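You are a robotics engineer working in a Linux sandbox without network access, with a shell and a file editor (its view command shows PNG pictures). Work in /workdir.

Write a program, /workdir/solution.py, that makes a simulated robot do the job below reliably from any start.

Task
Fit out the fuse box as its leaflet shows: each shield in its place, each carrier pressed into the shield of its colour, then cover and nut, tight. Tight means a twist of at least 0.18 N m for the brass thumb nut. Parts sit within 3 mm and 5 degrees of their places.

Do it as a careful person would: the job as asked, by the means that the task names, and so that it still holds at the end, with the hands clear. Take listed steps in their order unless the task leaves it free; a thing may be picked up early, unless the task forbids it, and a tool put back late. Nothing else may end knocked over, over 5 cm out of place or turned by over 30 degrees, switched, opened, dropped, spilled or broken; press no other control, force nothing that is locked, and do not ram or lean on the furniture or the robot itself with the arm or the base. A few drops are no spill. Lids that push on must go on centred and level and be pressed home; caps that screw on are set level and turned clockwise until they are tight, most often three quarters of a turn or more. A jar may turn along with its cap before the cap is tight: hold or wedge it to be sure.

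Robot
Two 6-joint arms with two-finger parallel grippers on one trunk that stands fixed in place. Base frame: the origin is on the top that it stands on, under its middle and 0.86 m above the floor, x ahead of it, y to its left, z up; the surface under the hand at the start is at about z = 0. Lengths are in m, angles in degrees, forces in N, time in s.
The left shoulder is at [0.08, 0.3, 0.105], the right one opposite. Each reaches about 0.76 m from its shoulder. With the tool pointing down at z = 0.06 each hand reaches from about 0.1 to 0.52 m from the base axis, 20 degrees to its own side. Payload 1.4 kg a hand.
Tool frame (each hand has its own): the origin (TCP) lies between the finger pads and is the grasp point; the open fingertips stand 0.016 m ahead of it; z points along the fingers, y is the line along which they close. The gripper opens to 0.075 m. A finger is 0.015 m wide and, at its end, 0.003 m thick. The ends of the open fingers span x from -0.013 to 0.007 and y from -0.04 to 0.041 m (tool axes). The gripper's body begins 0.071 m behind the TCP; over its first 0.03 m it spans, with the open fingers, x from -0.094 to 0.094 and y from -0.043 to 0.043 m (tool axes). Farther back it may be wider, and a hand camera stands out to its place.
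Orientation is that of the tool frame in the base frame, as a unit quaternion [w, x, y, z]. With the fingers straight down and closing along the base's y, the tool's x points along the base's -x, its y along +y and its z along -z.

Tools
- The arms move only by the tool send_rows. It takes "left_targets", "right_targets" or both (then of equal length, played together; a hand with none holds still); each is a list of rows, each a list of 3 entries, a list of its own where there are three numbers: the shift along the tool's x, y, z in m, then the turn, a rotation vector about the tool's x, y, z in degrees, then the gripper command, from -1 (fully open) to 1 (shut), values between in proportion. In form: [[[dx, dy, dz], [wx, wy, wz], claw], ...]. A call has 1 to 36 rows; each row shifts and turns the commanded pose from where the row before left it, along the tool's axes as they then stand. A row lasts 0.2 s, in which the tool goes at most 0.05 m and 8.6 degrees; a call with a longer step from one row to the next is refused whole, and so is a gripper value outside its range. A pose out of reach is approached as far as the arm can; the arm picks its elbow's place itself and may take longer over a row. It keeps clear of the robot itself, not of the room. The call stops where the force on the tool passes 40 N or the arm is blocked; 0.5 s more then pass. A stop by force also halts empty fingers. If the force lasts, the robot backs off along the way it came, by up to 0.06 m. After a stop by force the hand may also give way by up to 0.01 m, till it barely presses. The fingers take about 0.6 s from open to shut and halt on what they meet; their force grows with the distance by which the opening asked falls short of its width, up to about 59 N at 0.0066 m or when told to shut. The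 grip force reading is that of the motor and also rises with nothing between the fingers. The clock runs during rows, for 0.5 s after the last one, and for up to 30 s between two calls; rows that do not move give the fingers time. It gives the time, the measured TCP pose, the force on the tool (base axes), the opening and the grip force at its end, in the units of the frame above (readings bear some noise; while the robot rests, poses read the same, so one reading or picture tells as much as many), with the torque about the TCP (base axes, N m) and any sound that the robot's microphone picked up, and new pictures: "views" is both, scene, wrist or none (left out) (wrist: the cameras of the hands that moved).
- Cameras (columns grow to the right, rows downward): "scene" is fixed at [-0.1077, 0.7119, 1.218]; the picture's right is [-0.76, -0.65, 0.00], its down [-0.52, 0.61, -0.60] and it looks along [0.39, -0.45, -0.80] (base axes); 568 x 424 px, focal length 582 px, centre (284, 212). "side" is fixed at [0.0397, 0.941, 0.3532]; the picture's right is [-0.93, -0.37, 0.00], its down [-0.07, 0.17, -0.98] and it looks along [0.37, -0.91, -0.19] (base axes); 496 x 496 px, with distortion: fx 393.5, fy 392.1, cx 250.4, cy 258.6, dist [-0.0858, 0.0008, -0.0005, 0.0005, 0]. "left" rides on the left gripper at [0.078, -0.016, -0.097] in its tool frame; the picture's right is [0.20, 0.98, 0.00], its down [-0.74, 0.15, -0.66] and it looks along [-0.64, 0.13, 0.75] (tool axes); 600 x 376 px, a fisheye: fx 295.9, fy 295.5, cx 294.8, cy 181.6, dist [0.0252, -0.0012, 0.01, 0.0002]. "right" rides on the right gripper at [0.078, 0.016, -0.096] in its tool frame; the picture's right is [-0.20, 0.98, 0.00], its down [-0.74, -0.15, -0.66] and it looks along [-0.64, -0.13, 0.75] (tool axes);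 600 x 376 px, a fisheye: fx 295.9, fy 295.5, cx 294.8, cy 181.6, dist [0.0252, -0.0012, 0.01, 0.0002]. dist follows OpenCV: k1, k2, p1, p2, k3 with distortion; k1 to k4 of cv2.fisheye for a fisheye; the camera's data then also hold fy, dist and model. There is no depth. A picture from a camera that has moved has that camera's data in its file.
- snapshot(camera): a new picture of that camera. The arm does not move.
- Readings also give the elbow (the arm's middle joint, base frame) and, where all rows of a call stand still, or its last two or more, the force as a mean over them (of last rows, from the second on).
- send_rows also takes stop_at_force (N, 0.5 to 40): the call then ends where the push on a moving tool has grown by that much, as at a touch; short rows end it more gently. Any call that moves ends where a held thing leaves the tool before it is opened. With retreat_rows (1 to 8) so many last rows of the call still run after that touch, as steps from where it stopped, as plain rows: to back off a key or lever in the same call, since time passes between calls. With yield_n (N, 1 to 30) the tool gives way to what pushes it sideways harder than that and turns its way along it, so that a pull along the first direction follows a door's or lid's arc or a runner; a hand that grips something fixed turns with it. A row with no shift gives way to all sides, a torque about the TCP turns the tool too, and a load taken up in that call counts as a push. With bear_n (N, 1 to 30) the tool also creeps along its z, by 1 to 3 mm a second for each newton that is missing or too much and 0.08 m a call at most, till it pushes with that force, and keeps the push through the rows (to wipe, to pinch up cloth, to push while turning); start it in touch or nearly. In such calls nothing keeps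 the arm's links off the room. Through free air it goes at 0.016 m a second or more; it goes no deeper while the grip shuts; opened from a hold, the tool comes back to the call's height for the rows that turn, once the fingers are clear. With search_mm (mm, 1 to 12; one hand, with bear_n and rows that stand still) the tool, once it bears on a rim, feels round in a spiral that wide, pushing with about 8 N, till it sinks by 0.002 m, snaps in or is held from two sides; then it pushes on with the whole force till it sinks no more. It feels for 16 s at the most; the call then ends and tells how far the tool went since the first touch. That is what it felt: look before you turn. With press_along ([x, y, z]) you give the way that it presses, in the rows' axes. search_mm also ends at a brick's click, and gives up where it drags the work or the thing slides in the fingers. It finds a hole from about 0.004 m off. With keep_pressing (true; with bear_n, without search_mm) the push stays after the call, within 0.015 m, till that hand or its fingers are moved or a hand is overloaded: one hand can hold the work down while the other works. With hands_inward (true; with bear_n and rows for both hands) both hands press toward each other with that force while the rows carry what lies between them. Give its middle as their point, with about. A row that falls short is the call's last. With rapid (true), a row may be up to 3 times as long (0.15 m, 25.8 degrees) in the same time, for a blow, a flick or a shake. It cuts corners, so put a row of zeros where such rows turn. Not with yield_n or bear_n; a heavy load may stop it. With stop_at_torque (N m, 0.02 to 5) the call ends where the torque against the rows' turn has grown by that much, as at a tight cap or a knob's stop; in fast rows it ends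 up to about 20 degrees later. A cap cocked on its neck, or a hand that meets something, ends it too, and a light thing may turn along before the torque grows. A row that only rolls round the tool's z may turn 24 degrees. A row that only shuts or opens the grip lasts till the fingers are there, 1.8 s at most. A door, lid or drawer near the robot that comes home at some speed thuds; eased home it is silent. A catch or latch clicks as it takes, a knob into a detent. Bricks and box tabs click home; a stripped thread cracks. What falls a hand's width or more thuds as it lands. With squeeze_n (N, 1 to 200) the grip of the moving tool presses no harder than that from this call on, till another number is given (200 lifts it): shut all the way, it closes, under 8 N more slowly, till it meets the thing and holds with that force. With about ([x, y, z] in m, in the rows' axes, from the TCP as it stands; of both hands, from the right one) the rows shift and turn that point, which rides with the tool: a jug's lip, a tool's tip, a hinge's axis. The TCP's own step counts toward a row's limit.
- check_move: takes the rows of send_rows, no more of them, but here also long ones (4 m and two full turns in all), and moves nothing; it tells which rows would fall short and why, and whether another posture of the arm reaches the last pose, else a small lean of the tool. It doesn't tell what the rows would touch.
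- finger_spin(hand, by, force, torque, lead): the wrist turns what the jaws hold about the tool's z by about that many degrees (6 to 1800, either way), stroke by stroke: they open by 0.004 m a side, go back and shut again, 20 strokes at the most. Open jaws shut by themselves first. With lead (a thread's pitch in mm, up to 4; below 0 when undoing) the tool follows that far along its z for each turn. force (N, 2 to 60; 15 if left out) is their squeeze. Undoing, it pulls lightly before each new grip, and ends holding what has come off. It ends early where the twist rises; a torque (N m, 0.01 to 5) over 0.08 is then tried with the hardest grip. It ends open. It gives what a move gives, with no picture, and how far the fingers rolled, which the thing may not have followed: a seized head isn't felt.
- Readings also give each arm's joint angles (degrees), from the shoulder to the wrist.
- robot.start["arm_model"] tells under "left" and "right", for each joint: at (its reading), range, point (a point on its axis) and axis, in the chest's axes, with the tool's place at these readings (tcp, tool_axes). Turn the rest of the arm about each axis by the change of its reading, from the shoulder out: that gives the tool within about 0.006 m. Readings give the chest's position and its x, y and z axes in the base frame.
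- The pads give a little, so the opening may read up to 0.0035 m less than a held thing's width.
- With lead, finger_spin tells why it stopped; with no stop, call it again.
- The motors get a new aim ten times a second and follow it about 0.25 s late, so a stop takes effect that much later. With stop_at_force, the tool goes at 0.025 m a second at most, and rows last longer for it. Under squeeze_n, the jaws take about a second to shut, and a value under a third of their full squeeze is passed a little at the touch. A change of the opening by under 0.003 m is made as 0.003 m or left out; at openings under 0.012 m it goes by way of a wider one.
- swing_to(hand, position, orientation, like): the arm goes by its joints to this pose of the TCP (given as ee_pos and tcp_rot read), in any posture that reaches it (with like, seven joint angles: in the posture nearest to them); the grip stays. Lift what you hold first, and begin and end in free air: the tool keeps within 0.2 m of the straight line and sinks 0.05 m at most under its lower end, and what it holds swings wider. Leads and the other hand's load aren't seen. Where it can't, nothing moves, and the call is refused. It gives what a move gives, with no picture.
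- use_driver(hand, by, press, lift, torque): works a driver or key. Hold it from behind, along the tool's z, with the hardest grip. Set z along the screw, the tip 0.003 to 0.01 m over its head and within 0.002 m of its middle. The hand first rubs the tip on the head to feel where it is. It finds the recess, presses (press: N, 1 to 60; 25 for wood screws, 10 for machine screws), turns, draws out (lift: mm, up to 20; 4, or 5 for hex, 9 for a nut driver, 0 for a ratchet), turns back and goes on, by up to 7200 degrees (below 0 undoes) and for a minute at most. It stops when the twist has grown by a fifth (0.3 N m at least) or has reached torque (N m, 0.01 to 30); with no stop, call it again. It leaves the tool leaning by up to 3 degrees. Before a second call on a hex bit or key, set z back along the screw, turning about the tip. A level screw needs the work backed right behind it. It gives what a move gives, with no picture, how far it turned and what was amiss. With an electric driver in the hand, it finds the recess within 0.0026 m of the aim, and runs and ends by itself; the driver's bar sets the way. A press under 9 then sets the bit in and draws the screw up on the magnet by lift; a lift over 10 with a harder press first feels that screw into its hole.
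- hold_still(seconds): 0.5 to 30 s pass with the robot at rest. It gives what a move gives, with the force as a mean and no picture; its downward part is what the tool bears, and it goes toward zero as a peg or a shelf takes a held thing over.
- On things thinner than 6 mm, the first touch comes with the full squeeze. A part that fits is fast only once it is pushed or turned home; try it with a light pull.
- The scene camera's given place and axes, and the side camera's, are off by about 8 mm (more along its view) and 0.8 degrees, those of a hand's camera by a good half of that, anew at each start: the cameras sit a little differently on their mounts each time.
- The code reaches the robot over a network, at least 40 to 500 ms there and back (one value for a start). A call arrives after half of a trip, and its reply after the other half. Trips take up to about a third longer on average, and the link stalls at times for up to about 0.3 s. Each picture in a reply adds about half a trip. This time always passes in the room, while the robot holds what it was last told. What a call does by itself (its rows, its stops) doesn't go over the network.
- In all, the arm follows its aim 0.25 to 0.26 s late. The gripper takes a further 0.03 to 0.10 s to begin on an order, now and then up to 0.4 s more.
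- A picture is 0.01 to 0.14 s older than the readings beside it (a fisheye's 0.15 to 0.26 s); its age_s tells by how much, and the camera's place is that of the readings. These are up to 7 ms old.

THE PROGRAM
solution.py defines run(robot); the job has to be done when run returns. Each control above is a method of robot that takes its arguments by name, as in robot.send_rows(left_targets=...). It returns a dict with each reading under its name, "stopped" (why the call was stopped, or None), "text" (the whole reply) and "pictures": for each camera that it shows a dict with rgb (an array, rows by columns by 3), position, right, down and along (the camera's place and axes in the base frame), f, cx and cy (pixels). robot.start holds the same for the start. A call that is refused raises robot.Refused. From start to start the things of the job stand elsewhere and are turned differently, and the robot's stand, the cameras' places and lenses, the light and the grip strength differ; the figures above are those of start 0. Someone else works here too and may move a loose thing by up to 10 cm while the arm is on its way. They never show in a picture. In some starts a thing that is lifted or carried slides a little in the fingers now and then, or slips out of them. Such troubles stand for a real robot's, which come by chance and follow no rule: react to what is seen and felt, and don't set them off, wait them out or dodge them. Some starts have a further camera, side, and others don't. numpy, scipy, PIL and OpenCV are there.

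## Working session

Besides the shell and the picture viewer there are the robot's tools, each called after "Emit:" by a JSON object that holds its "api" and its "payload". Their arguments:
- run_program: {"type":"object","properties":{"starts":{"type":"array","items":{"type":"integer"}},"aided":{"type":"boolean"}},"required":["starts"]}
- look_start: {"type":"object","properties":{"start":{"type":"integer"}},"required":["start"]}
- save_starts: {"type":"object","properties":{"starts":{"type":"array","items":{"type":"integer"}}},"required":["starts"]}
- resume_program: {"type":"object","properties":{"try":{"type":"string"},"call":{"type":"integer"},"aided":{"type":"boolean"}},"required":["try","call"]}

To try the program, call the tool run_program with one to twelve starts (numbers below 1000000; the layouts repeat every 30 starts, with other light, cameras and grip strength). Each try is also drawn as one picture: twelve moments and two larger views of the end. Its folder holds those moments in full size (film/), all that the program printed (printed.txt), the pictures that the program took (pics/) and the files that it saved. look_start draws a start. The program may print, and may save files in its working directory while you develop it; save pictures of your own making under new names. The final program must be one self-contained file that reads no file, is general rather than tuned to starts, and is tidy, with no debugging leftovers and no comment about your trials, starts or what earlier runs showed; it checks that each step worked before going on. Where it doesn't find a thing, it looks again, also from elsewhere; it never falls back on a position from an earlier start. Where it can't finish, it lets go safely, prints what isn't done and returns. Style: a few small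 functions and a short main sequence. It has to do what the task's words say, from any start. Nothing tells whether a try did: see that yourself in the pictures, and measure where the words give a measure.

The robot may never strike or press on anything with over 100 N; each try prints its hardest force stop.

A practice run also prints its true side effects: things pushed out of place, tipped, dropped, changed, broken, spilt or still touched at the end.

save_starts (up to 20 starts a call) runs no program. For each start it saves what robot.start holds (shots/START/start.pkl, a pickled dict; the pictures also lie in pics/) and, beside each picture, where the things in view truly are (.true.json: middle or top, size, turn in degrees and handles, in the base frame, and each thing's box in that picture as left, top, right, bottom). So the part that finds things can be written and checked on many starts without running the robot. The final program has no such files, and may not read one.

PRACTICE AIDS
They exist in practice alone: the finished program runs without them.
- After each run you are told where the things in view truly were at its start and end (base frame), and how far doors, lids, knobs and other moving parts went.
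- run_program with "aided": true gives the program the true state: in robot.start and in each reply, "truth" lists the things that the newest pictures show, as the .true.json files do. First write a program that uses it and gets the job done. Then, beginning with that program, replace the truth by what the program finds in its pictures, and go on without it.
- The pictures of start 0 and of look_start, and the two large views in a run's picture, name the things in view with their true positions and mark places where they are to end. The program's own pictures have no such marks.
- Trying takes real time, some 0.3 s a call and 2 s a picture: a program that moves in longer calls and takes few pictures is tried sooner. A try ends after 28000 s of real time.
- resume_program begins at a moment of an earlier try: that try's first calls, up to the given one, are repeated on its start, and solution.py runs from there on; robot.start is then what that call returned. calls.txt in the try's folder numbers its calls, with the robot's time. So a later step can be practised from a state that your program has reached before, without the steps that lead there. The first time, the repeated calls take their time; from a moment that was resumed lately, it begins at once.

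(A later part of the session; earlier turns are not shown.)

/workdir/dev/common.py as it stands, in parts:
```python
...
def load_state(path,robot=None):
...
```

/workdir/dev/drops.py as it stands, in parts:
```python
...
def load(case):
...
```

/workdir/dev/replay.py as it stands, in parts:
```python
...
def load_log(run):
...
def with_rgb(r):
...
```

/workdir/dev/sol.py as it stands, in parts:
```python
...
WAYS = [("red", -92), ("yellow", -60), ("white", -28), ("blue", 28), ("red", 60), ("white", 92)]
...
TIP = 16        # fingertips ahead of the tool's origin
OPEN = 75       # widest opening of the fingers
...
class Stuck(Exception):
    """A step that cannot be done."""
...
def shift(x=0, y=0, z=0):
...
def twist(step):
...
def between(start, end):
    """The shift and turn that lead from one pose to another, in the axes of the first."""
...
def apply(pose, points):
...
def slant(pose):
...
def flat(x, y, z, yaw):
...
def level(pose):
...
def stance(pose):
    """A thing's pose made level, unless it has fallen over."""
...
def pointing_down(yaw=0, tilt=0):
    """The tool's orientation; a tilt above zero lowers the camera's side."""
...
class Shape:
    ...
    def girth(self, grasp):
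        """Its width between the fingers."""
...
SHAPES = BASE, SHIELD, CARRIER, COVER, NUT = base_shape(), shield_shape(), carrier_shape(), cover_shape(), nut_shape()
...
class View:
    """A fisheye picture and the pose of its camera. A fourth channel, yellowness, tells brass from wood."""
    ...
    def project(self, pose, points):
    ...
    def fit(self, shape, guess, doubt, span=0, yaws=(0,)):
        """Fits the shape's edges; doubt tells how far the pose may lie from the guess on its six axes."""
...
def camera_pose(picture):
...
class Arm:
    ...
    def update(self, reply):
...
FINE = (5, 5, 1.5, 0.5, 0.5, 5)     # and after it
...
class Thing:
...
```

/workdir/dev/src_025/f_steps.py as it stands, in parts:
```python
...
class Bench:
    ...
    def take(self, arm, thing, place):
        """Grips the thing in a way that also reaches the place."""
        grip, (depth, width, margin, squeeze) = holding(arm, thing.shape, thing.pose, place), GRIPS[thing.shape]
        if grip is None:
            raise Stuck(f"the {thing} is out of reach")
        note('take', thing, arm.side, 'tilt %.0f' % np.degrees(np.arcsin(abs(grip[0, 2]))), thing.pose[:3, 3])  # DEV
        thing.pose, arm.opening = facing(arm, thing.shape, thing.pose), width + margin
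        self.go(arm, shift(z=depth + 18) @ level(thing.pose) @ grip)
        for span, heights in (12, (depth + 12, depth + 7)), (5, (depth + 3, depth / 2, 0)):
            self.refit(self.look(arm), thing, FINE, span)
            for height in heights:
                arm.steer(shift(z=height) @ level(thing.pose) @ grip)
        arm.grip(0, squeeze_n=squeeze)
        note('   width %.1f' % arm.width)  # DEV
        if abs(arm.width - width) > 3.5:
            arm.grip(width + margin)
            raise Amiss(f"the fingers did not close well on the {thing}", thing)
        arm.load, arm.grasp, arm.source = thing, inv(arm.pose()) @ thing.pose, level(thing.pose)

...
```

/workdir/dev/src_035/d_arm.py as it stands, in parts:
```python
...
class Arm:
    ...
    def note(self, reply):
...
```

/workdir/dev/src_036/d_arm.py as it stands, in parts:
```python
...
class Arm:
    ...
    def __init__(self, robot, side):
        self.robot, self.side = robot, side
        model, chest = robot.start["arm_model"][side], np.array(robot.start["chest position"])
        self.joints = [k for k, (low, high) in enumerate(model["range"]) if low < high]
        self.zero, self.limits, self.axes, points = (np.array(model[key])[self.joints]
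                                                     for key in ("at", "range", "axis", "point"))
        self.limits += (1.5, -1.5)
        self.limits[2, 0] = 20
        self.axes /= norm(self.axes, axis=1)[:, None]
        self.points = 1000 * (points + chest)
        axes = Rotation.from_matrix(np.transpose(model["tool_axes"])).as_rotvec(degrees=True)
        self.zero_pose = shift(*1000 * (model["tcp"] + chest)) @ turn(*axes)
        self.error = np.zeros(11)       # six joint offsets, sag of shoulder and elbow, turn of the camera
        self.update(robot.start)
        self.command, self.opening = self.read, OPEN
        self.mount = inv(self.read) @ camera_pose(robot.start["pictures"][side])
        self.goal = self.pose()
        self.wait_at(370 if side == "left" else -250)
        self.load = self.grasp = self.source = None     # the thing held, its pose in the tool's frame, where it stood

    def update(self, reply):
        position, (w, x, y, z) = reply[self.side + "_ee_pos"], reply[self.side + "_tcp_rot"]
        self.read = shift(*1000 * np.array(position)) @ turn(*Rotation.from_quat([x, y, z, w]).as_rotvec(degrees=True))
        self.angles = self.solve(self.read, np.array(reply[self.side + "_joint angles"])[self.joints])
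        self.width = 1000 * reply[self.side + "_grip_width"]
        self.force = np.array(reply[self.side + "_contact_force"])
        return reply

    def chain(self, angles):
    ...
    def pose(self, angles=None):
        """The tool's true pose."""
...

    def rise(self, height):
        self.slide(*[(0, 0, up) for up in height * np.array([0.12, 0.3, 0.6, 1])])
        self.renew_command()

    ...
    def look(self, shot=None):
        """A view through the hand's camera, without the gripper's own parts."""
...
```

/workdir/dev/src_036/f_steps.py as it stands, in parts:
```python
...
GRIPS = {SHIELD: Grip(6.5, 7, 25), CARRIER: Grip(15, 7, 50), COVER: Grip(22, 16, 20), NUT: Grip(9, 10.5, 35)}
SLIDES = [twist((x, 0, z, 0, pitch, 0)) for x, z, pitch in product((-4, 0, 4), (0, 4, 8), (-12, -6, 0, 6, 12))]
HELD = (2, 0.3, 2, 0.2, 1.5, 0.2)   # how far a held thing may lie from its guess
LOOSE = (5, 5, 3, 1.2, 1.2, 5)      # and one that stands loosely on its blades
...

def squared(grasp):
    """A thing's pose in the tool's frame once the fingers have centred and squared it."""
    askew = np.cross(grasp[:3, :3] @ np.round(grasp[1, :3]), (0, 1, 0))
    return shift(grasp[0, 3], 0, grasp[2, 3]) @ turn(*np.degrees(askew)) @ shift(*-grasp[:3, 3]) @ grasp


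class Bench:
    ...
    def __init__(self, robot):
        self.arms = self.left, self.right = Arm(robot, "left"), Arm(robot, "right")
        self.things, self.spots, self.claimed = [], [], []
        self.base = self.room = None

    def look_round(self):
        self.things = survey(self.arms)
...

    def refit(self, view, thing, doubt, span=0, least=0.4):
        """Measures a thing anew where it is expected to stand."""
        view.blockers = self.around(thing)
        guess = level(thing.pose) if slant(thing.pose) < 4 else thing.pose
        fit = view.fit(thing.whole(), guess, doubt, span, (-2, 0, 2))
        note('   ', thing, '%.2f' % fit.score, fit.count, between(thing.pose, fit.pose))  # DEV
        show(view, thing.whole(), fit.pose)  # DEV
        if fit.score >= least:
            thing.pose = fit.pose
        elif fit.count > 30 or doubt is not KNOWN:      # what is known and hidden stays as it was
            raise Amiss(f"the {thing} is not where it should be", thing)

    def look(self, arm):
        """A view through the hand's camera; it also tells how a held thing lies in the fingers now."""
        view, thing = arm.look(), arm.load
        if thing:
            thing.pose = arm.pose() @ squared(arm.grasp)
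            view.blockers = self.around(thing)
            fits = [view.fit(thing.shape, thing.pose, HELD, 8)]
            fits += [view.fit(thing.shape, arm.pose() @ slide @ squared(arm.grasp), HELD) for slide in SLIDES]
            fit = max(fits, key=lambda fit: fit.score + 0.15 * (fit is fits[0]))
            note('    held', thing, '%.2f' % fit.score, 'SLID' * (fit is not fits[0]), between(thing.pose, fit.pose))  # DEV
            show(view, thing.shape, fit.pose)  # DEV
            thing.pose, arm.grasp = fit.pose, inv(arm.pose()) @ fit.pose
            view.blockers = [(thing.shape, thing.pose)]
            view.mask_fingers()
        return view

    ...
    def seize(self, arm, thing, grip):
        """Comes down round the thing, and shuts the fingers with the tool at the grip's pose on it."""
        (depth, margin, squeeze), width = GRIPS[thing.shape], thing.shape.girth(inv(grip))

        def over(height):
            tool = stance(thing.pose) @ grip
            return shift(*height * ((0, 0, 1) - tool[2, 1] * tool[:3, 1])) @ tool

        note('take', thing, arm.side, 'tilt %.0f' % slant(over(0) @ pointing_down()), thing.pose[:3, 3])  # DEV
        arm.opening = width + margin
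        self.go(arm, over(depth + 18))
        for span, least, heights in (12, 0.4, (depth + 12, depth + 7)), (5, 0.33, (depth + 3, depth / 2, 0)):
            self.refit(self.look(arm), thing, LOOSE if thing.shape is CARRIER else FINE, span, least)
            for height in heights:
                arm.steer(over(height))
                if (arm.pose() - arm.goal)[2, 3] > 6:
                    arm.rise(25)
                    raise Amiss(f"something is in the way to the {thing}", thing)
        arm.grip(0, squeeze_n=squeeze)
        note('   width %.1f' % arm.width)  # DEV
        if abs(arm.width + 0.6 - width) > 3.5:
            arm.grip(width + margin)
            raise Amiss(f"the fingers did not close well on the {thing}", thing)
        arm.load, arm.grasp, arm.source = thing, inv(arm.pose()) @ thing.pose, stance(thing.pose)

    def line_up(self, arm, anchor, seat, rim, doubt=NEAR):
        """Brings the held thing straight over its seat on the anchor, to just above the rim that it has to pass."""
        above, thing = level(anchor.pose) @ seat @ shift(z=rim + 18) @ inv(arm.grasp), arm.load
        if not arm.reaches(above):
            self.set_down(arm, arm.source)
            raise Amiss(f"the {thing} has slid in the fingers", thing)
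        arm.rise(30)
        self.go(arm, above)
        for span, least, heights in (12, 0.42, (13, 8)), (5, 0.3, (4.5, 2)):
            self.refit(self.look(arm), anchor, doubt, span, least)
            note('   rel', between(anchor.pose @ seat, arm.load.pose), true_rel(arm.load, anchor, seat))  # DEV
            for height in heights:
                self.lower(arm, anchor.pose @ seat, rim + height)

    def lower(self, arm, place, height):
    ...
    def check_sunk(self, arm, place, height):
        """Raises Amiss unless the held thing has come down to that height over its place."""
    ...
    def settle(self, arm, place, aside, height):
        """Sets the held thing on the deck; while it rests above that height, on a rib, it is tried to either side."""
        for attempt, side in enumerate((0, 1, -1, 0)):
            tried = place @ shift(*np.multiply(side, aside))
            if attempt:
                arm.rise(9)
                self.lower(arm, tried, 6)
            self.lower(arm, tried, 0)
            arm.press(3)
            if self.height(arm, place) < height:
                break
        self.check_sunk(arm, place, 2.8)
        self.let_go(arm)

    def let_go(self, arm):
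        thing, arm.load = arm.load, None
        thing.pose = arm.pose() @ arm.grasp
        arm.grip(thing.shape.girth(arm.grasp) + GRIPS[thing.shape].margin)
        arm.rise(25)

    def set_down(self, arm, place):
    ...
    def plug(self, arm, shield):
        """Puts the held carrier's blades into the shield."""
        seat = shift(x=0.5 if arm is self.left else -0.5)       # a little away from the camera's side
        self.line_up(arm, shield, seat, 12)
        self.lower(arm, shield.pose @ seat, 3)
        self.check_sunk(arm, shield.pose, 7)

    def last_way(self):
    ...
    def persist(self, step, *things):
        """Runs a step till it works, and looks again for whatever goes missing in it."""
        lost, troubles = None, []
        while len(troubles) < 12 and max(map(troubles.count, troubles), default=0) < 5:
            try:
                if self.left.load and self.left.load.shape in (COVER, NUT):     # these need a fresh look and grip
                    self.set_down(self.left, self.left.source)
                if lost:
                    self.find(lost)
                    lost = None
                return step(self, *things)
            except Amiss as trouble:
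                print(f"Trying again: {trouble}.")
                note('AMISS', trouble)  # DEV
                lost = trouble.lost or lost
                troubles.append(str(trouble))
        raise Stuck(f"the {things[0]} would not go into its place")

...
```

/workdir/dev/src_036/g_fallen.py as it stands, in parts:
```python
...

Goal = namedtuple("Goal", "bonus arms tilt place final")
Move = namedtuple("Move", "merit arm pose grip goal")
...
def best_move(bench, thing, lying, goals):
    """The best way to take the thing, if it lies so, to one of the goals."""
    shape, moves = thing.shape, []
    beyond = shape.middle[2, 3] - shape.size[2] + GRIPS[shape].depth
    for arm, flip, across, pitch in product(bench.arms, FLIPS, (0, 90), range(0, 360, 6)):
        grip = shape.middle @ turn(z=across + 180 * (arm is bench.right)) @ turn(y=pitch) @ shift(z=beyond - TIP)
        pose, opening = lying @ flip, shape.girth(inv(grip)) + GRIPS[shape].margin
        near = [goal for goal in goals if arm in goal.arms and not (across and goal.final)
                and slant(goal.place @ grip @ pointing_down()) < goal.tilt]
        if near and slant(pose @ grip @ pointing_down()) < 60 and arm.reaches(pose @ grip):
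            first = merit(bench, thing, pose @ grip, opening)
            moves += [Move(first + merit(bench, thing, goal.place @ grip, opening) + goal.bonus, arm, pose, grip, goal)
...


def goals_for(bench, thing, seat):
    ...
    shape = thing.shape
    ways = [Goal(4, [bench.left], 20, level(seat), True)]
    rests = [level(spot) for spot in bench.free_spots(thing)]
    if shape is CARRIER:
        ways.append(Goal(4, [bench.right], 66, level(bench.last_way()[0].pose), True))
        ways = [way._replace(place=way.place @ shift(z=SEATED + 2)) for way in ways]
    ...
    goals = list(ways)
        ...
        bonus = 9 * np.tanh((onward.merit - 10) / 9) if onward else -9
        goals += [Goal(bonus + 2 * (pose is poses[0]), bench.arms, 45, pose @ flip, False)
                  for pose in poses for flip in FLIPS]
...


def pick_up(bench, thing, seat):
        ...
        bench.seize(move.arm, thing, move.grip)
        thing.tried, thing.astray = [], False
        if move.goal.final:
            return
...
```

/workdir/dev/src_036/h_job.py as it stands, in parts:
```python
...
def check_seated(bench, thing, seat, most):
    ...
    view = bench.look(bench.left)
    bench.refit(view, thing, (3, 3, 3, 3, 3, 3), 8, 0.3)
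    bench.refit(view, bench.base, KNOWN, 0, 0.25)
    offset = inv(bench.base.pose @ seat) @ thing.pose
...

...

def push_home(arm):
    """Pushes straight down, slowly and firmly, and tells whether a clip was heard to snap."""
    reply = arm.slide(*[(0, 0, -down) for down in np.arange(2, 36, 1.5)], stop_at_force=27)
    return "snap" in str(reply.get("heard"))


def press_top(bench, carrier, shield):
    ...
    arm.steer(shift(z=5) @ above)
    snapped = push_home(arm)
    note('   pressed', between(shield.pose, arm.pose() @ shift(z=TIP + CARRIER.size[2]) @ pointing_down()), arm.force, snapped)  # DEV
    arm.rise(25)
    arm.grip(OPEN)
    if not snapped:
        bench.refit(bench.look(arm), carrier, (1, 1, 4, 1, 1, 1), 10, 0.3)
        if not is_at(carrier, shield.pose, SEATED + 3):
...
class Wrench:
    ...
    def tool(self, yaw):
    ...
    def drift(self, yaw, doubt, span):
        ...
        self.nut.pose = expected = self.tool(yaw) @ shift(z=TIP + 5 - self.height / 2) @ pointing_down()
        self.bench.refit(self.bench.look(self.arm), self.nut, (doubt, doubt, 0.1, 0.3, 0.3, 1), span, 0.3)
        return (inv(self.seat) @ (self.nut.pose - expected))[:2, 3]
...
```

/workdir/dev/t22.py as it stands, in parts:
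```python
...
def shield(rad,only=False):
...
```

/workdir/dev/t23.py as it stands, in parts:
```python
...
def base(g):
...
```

```bash
cd /workdir/dev; cat > ed.py <<'E'
def sub(f,a,b):
    s=open('/workdir/dev/src/'+f).read(); assert s.count(a)==1,(f,a,s.count(a)); open('/workdir/dev/src/'+f,'w').write(s.replace(a,b))
E
python - <<'E'
from ed import sub
# A: one threshold
sub('f_steps.py','def refit(self, view, thing, doubt, span=0, least=0.4):','def refit(self, view, thing, doubt, span=0):')
sub('f_steps.py','if fit.score >= least:','if fit.score > 0.28:')
sub('f_steps.py','''        for span, least, heights in (12, 0.4, (depth + 12, depth + 7)), (5, 0.33, (depth + 3, depth / 2, 0)):
            self.refit(self.look(arm), thing, LOOSE if thing.shape is CARRIER else FINE, span, least)
''','''        for span, heights in (12, (depth + 12, depth + 7)), (5, (depth + 3, depth / 2, 0)):
            self.refit(self.look(arm), thing, LOOSE if thing.shape is CARRIER else FINE, span)
''')
sub('f_steps.py','''        for span, least, heights in (12, 0.42, (13, 8)), (5, 0.3, (4.5, 2)):
            self.refit(self.look(arm), anchor, doubt, span, least)
''','''        for span, heights in (12, (13, 8)), (5, (4.5, 2)):
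            self.refit(self.look(arm), anchor, doubt, span)
''')
sub('h_job.py','(3, 3, 3, 3, 3, 3), 8, 0.3)','(3, 3, 3, 3, 3, 3), 8)')
sub('h_job.py','KNOWN, 0, 0.25)','KNOWN)')
sub('h_job.py','(1, 1, 4, 1, 1, 1), 10, 0.3)','(1, 1, 4, 1, 1, 1), 10)')
sub('h_job.py','0.3, 0.3, 1), span, 0.3)','0.3, 0.3, 1), span)')
# B: slides as deep as the grip
sub('f_steps.py','''SLIDES = [twist((x, 0, z, 0, pitch, 0)) for x, z, pitch in product((-4, 0, 4), (0, 4, 8), (-12, -6, 0, 6, 12))]
''','''SLIDES = {shape: [twist((x, 0, z, 0, pitch, 0))
                  for x, z, pitch in product((-4, 0, 4), np.arange(0, grip.depth + 2, 4), (-12, -6, 0, 6, 12))]
          for shape, grip in GRIPS.items()}
''')
sub('f_steps.py','''            fits += [view.fit(thing.shape, arm.pose() @ slide @ squared(arm.grasp), HELD) for slide in SLIDES]
''','''            fits += [view.fit(thing.shape, arm.pose() @ slide @ squared(arm.grasp), HELD)
                     for slide in SLIDES[thing.shape]]
''')
# snap is remembered
sub('d_arm.py','''        self.error = np.zeros(11) ''','''        self.snapped = False            # whether a clip has been heard since the last grip
        self.error = np.zeros(11) ''')
sub('d_arm.py','''        self.force = np.array(reply[self.side + "_contact_force"])
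''','''        self.force = np.array(reply[self.side + "_contact_force"])
        self.snapped |= "snap" in str(reply.get("heard"))
''')
sub('f_steps.py','''        arm.load, arm.grasp, arm.source = thing, inv(arm.pose()) @ thing.pose, stance(thing.pose)
''','''        arm.load, arm.grasp, arm.source, arm.snapped = thing, inv(arm.pose()) @ thing.pose, stance(thing.pose), False
''')
sub('f_steps.py','''        """Puts the held carrier's blades into the shield."""
        seat = shift(x=0.5 if arm is self.left else -0.5)       # a little away from the camera's side
        self.line_up(arm, shield, seat, 12)
        self.lower(arm, shield.pose @ seat, 3)
        self.check_sunk(arm, shield.pose, 7)
''','''        """Puts the held carrier's blades into the shield; after two misses they are tried to either side."""
        seat = shift(x=(0.5, 0.5, 1.5, -0.5)[self.misses % 4] * (1 if arm is self.left else -1))
        self.line_up(arm, shield, seat, 12)
        self.lower(arm, shield.pose @ seat, 3)
        self.misses += 1
        if not arm.snapped:
            self.check_sunk(arm, shield.pose, 7)
        self.misses = 0
''')
sub('f_steps.py','''        self.base = self.room = None
''','''        self.base = self.room = None
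        self.misses = 0
''')
sub('f_steps.py','len(troubles) < 12 and max(map(troubles.count, troubles), default=0) < 5','len(troubles) < 15 and max(map(troubles.count, troubles), default=0) < 7')
sub('h_job.py','''    """Pushes straight down, slowly and firmly, and tells whether a clip was heard to snap."""
    reply = arm.slide(*[(0, 0, -down) for down in np.arange(2, 36, 1.5)], stop_at_force=27)
    return "snap" in str(reply.get("heard"))
''','''    """Pushes straight down, slowly and firmly."""
    arm.slide(*[(0, 0, -down) for down in np.arange(2, 36, 1.5)], stop_at_force=27)
''')
sub('h_job.py','''    snapped = push_home(arm)
    note('   pressed', between(shield.pose, arm.pose() @ shift(z=TIP + CARRIER.size[2]) @ pointing_down()), arm.force, snapped)  # DEV
    arm.rise(25)
    arm.grip(OPEN)
    if not snapped:
''','''    push_home(arm)
    note('   pressed', between(shield.pose, arm.pose() @ shift(z=TIP + CARRIER.size[2]) @ pointing_down()), arm.force, arm.snapped)  # DEV
    arm.rise(25)
    arm.grip(OPEN)
    if not arm.snapped:
''')
sub('h_job.py','''    snapped = push_home(arm)
    note('   pushed', between(shield.pose, arm.pose() @ arm.grasp), arm.force, snapped)  # DEV
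''','''    push_home(arm)
    note('   pushed', between(shield.pose, arm.pose() @ arm.grasp), arm.force, arm.snapped)  # DEV
''')
sub('h_job.py','''    if not snapped:
        press_top''','''    if not arm.snapped:
        press_top''')
# C: back out in the fingers' plane
sub('d_arm.py','''    def rise(self, height):
        self.slide(*[(0, 0, up) for up in height * np.array([0.12, 0.3, 0.6, 1])])
''','''    def rise(self, height, way=(0, 0, 1)):
        self.slide(*np.outer((0.12, 0.3, 0.6, 1), way) * height)
''')
sub('f_steps.py','''def squared(grasp):''','''def backward(tool):
    """The way up from a thing that keeps both open fingers off it."""
    way = (0, 0, 1) - tool[2, 1] * tool[:3, 1]
    return way / norm(way)


def squared(grasp):''')
sub('f_steps.py','''            return shift(*height * ((0, 0, 1) - tool[2, 1] * tool[:3, 1])) @ tool
''','''            return shift(*height * backward(tool)) @ tool
''')
sub('f_steps.py','''        arm.grip(thing.shape.girth(arm.grasp) + GRIPS[thing.shape].margin)
        arm.rise(25)
''','''        arm.grip(thing.shape.girth(arm.grasp) + GRIPS[thing.shape].margin)
        arm.rise(25 + 25 * abs(arm.pose()[2, 1]), backward(arm.pose()))
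''')
sub('g_fallen.py','''        thing.tried, thing.astray = [], False
''','''        thing.tried, thing.astray = thing.tried[:-1] + [move.goal.place @ move.grip] * (not move.goal.final), False
''')
# D: signed tilt
sub('g_fallen.py','Goal = namedtuple("Goal", "bonus arms tilt place final")','Goal = namedtuple("Goal", "bonus arms tilt leeway place final")')
sub('g_fallen.py','slant(goal.place @ grip @ pointing_down()) < goal.tilt]','slant(goal.place @ grip @ pointing_down(0, -goal.tilt)) < goal.leeway]')
sub('g_fallen.py','Goal(4, [bench.left], 20, level(seat), True)','Goal(4, [bench.left], 9, 11, level(seat), True)')
sub('g_fallen.py','Goal(4, [bench.right], 66, level(','Goal(4, [bench.right], 32, 34, level(')
sub('g_fallen.py','bench.arms, 45, pose @ flip','bench.arms, 0, 45, pose @ flip')
E
./build.sh; cat common.py; cat x_slip.py | head -60
```

```text
import sys,time,sol
from sol import *
from replay import *
NAMES={S:S.name for S in SHAPES}
np.set_printoptions(precision=1,suppress=True,linewidth=200)
def true_things(L,upto=None):
    d={}
    for _,_,r in L[:upto]:
        for x in r.get('truth',[]):
            for S,n in NAMES.items():
                if x['name'].split()[-1]==n:
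                    T=flat(x['centre'][0]*1000,x['centre'][1]*1000,S.floors[0],x['yaw'])@shift(y=13.5*(S is BASE))
                    d.setdefault((x['name'],round(x['centre'][0],2),round(x['centre'][1],2)),Thing(S,x['name'].split()[0] if S in(SHIELD,CARRIER) else '',T))
    return list(d.values())
def survey_shots(run):
    R=Replay(run);arms=[Arm(R,'left'),Arm(R,'right')];out=[]
    for arm in arms:
        shots=[]
        for n,k,r in R.L[1:]:
            if arm.side in r['pictures'] and n=='send_rows' and len(shots)<7:
                r=arm.update(with_rgb(r));shots.append((r['pictures'][arm.side],arm.angles))
        arm.m0=arm.mount;arm.find_fingers(shots);out+=[(arm,s) for s in shots]
    return R,arms,out
def load_state(path,robot=None):
    class U(pickle.Unpickler):
        def persistent_load(s,k):
            return robot if k=='robot' else getattr(sol,k[6:]) if k.startswith('class ') else {n:S for S,n in NAMES.items()}[k]
    return U(open('/workdir/runs/'+path+'.state','rb')).load()
def shots_of(run,b,first=29):
    """(call, arm, picture, reply) for each picture; the arm is updated to that call"""
    for i,(n,k,r) in enumerate(load_log(run)):
        for a in b.arms:
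            if i>=first and a.side+'_ee_pos' in r:
                if a.side in r['pictures']:
                    a.angles=a.zero;a.update(r);yield i,a,with_rgb(r)['pictures'][a.side],r

_send = Arm.send
PLAN = {}
def _slipping(arm, poses, **options):
    thing = arm.load
    plan = PLAN.get(thing)
    if not plan or plan[0] != arm.side or options:
        return _send(arm, poses, **options)
    k = plan[1]
    if k >= len(poses) - 1:
        plan[1] -= len(poses) - 1
        return _send(arm, poses, **options)
    del PLAN[thing]
    poses = (poses + [poses[-1]] * 2)[:min(k + 3, 36)]
    rows = arm.rows(poses)
    for row in rows[arm.side + '_targets'][min(k, 33):]: row[2] = -0.75 if thing.shape is not COVER else -1
    arm.note(arm.robot.send_rows(**rows))
    arm.command = poses[-1]
    note('DROP', thing, arm.side, arm.pose()[:3, 3])
    arm.grip(0)
Arm.send = _slipping


def trial(bench, step, thing, *more, sides=('left',), chance=1):
    if RNG.random() < chance:
        PLAN[thing] = [RNG.choice(sides), int(RNG.integers(3, 24))]
    try:
        bench.persist(step, thing, *more)
        note('RESULT ok', thing, 'nodrop' * (thing in PLAN))
    except (Amiss, Stuck, REC.Refused) as trouble:
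        note('RESULT failed', thing, trouble)
        raise
    finally:
        PLAN.clear()


def run(robot):
    global RNG
    RNG = np.random.default_rng(int(_os.getcwd().split('start')[-1]))
    bench = Bench(robot)
    try:
        bench.look_round()
        save_state('survey', bench)
        shields = []
        for colour, x in WAYS:
            shields.append(bench.claim(SHIELD, colour))
            trial(bench, fit_shield, shields[-1], x, chance=CHANCE[0])
        save_state('shields', bench)
        for way in (3, 2, 1, 5, 4, 6)[:COUNT]:
            trial(bench, fit_carrier, bench.claim(CARRIER, WAYS[way - 1][0]), shields[way - 1], sides=['left', 'right'] if way < 6 else ['right'], chance=CHANCE[1])
            save_state('way%d' % way, bench)
        if COUNT == 6:
            trial(bench, fit_cover, bench.claim(COVER), chance=CHANCE[2])
            save_state('cover', bench)
            trial(bench, fit_nut, bench.claim(NUT), sides=['left', 'right'], chance=CHANCE[3])
    except (Amiss, Stuck, robot.Refused) as trouble:
        print('Stopped', trouble)
    bench.withdraw()
COUNT, CHANCE = 6, (0, 0, 0.5, 0.55)
```

```bash
cd /workdir/dev; sed -i 's/arm\.note(/arm.update(/' x_slip.py; python - <<'E'
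from ed import sub
sub('f_steps.py','''            self.let_go(arm)
            shield.pose = self.base.pose @ seat ''','''            self.let_go(arm)
            if arm.snapped and len(self.base.parts) < 2 * len(WAYS) - 1:
                raise Stuck("a carrier has snapped into the last way, which the others have to pass through")
            shield.pose = self.base.pose @ seat ''')
E
./build.sh; cat replay.py | head -30; cat > t_held.py <<'E'
from common import *
import re,glob
for d in sorted(sum((glob.glob(f'/workdir/runs/{r}') for r in sys.argv[1:]),[])):
    run=d.split('/')[-1];L=load_log(run);b=load_state(run+'/survey');b.things=[]
    for a in b.arms: a.snapped=False
    arm=None;n=0;t0=time.time()
    for l in open(d+'/notes.txt'):
        m=re.match(r'\[(\d+)\] take .*?(shield|carrier|cover|nut) (left|right) tilt',l)
        if m: arm=getattr(b,m[3]);S={s.name:s for s in SHAPES}[m[2]];continue
        m=re.match(r'\[(\d+)\]\s+width',l)
        if m:
            arm.angles=arm.zero;arm.update(L[int(m[1])][2]);T=arm.pose()
            tip=apply(T,np.array([0,0,TIP]));y=T[:3,1]
            pose=flat(*tip[:2],tip[2]+GRIPS[S].depth-S.size[2],np.degrees(np.arctan2(-y[0],y[1]))+180*(arm is b.right))
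            for a in b.arms: a.load=None
            arm.load=Thing(S,'',pose);arm.grasp=inv(T)@pose;continue
        m=re.match(r'\[(\d+)\]\s+held .* (\d\.\d\d) (SLID)?',l)
        if m and arm.load and S is not SHIELD:
            r=with_rgb(L[int(m[1])][2]);arm.angles=arm.zero;arm.update(r)
            arm.shot=lambda:(r['pictures'][arm.side],arm.angles)
            g=arm.grasp;b.look(arm);step=between(g,arm.grasp);n+=1
            if norm(step[:3])>4.5 or m[3]: print(run,m[1],S.name,'old',m[2],m[3],'new',step)
    print(run,n,'looks %.2f s each'%((time.time()-t0)/max(n,1)),flush=True)
E
export OMP_NUM_THREADS=1; (python t_held.py '037_start100*' '035_start24[0-3]' > /tmp/h1.txt 2>&1 &  python t_held.py '035_start24[4-9]' '035_start250' > /tmp/h2.txt 2>&1; wait); cat /tmp/h1.txt /tmp/h2.txt | cut -c1-150
```

```text
import pickle,cv2,os,numpy as np
class End(Exception): pass
def load_log(run):
    d=f'/workdir/runs/{run}';L=pickle.load(open(d+'/log.pkl','rb'))
    files=sorted(f for f in os.listdir(d+'/pics') if f.endswith('.png') and not f.startswith('000'))
    k=len(files)-sum(len(r['pictures']) for _,_,r in L[1:])
    for name,kw,r in L[1:]:
        for c in sorted(r['pictures']):
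            assert files[k].endswith(c+'.png'),(files[k],c)
            r['pictures'][c]['file']=f'{d}/pics/{files[k]}';k+=1
    return L
def with_rgb(r):
    r=dict(r);r['pictures']={c:({**p,'rgb':cv2.imread(p['file'])[...,::-1].copy()} if 'file' in p else p) for c,p in r['pictures'].items()};return r
class Replay:
    Refused=End
    def __init__(s,run): s.L=load_log(run);s.start=s.L[0][2];s.k=0
    def __getattr__(s,name):
        def call(**k):
            s.k+=1
            if s.k>=len(s.L): raise End('log ended')
            n,kw,r=s.L[s.k]
            if n!=name or set(kw)!=set(k): raise End(f'call {s.k}: {n} {list(kw)} in the log, {name} {list(k)} now')
            return with_rgb(r)
        return call
def draw(view,items,z=2,g=0.7):
    im=cv2.resize((255*(view.rgb.clip(0,255)/255.)**g).astype(np.uint8),None,fx=z,fy=z,interpolation=cv2.INTER_CUBIC)
    for it in items:
        S,T=it[:2];px=view.outline(S,T)[1]
        for u in (px+0.5)*z-0.5: cv2.circle(im,tuple(np.rint(u*16).astype(int)),int(5*z+3),(0,255,0),-1,cv2.LINE_AA,4)
        if len(it)>2 and len(px): cv2.putText(im,it[2],tuple((px.min(0)*z).astype(int)),0,0.45,(255,0,255),1)
035_start240 27 looks 0.40 s each
035_start241 611 nut old 0.85 SLID new [ 0.1  0.  -0.1 -0.  -0.2 -0. ]
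035_start241 27 looks 0.40 s each
035_start242 27 looks 0.41 s each
035_start243 558 nut old 0.84 SLID new [-0.5 -0.   0.   0.1  0.1  0. ]
035_start243 29 looks 0.39 s each
037_start1000 191 carrier old 0.13 None new [  2.9   0.2 -16.   -0.1  -4.6   0. ]
037_start1000 224 carrier old 0.46 SLID new [ 5.4  0.1 -0.4 -0.1 -6.4  0.1]
037_start1000 19 looks 0.39 s each
037_start1003 599 nut old 0.52 SLID new [ 7.4 -0.   0.7  0.  -5.8  0. ]
037_start1003 661 nut old 0.57 SLID new [ 6.4 -0.1  0.5  0.   0.6  0. ]
037_start1003 720 nut old 0.57 SLID new [ 3.2 -0.   1.4  0.   6.   0. ]
037_start1003 723 nut old 0.60 SLID new [ 7.2  0.1 -6.  -0.  -5.8 -0. ]
037_start1003 39 looks 0.35 s each
035_start244 271 carrier old 0.50 None new [-0.9 -0.  -5.4 -0.1  0.1 -0. ]
035_start244 29 looks 0.41 s each
035_start245 237 carrier old 0.47 SLID new [  0.3   0.1 -15.   -0.1   0.1   0. ]
035_start245 27 looks 0.41 s each
035_start246 27 looks 0.41 s each
035_start247 29 looks 0.39 s each
035_start248 27 looks 0.38 s each
035_start249 27 looks 0.39 s each
035_start250 27 looks 0.39 s each
```

```bash
cd /workdir/dev; cat drops.py | head -30; python - <<'E'
import pickle,glob,numpy as np
for d in sorted(glob.glob('/workdir/runs/0[23]*/log.pkl')):
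    run=d.split('/')[-2]
    try: L=pickle.load(open(d,'rb'))
    except Exception as e: continue
    out=[];last=None
    for i,(n,k,r) in enumerate(L):
        for t in r.get('truth',[]):
            if 'nut' in t['name'] and t['tilt']>12 and t['centre'][2]<0.06:
                s=(tuple(np.round(np.array(t['centre'])*1000).astype(int).tolist()),t['tilt'])
                if last is None or abs(s[1]-last[1])>15 or np.hypot(*np.subtract(s[0],last[0])[:2])>25: out.append((i,)+s);last=s
    if out: print(run,out[:6])
E
```

```text
"""cases of toppled carriers: bench, thing, search views, close views, truth"""
from common import *
import re,glob,ast,os
def cases(kind='carrier'):
    for d in sorted(glob.glob('/workdir/runs/030_*')):
        run=d.split('/')[-1];N=open(d+'/notes.txt').read().split('\n');L=load_log(run)
        for k,l in enumerate(N):
            m=re.match(r'\[(\d+)\] DROP (\d+) (.*) \[(.*)\]',l)
            if not m or kind not in m[3]: continue
            first,n=int(m[1]),int(m[2])
            t=[x for x in N if re.match(r'\[\d+\] TRUTH %d '%n,x)][0];last=int(t[1:t.index(']')])
            close=[int(x[1:x.index(']')]) for x in N if x.endswith('CLOSE %d'%n)]
            tr=ast.literal_eval(t.split(' ',3)[3])
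            yield run,n,m[3],np.array(m[4].split(),float),first,last,close,tr
def load(case):
    run,n,name,at,first,last,close,tr=case
    b=load_state(f'{run}/drop{n}')
    thing=min((t for t in b.things if str(t)==name),key=lambda t:norm(t.pose[:3,3]-at))
    search,near=[],[]
    for i,a,p,r in shots_of(run,b,first):
        if i>max(close+[last]): break
        v=a.look((p,a.angles));v.call=i;v.arm=a.side
        (search if i<=last else near).append(v)
    return b,thing,search,near
TOPPLED=[c for c in cases() if c[-1] and not(c[-1]['tilt']==0)]
if __name__=='__main__':
    print(len(TOPPLED))
    ims=[]
    for c in TOPPLED:
        b,thing,search,near=load(c);ctr=1000*np.array(c[-1]['centre'])
025_start179 [(544, (247, -28, 11), 180)]
030_start210 [(366, (217, -193, 11), 180)]
030_start213 [(388, (157, -144, 16), 90)]
037_start1003 [(581, (176, -77, 15), 158), (763, (173, -52, 37), 153), (841, (165, -54, 20), 176), (842, (169, -56, 17), 141)]
```

```bash
cd /workdir/dev; cat > t_nut1.py <<'E'
from common import *
ims=[]
for run,first,last in (('025_start179',530,600),('030_start210',360,390),('030_start213',385,420),('037_start1003',570,600)):
    L=load_log(run);n=0
    for i in range(first,min(last,len(L))):
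        r=L[i][2]
        for c,p in r['pictures'].items():
            t=[t for t in r.get('truth',[]) if 'nut' in t['name']]
            if not t or c not in('left','right'): continue
            P=camera_pose(p);v=View(with_rgb(r)['pictures'][c],P);ctr=1000*np.array(t[0]['centre'])
            u=v.project(np.eye(4),ctr);d=norm(ctr-P[:3,3])
            if d>230 or not(50<u[0]<550 and 30<u[1]<280) or n>=7: continue
            im=cv2.getRectSubPix(cv2.imread(p['file']),(110,110),tuple(map(float,u)));im=cv2.resize(im,None,fx=2.2,fy=2.2,interpolation=cv2.INTER_CUBIC)
            cv2.putText(im,f'{run[9:]} {i} t{t[0]["tilt"]}',(3,14),0,0.45,(0,255,0),1);ims.append(im);n+=1
    ims+=[np.zeros((242,242,3),np.uint8)]*(7-n)
cv2.imwrite('/tmp/m.png',np.vstack([np.hstack(ims[k:k+7]) for k in range(0,len(ims),7)]))
E
python t_nut1.py; tail -22 ../runs/025_start179/notes.txt | cut -c1-160
```

```text
[642]       gap [-0.5  0.9  0.1]
[643]       gap [-0.1  0.6 -0.1]
[645]    set [-0.2  0.1  6.1 -0.2  0.2  0.1] [ 0.4 -0.7  1.2]
[647]    pull 7.591999664852153 [ 0.3 -0.1 -1. ]
[647] AMISS the thread has not taken the nut
[651]     held nut 0.48  [ 0.  -0.1 -2.3  0.   1.4  0. ]
[651]     base 0.69 145 [-0.1 -0.   0.2 -0.  -0.   0.1]
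[651]    rel [ 0.  -0.8 23.4  0.6  1.6 -0.3] TRUE [  2.    0.5  24.5 -36.  176. ]
[652]       gap [0.6 0.8 0.1]
[653]       gap [ 0.1  1.2 -0.9]
[654]     held nut 0.57  [ 0.3 -0.1 -0.6  0.   0.7  0. ]
[654]     base 0.65 140 [ 0.6  0.1 -0.1  0.1  0.  -0.1]
[654]    rel [ 1.   0.5 15.4 -0.2  0.6 -0. ] TRUE [  2.    1.5  17.5 -36.  177. ]
[655]       gap [ 0.4 -0.2  0.4]
[656]       gap [ 0.4 -0.4  0.8]
[657]       gap [0.3 0.5 0.5]
[659]    set [-0.1 -0.7  2.7 -0.2 -0.3 -0.1] [ 0.  -0.2 -0.8]
[661]    pull 6.394460155765756 [-0.5  0.  -1. ]
[661] AMISS the thread has not taken the nut
[665]     held nut 0.53  [-0.1 -0.1  0.1  0.   0.2 -0. ]
[666]       gap [ 1.3 -0.   0.2]
[667]       gap [ 1.2 -0.  -0.7]
```

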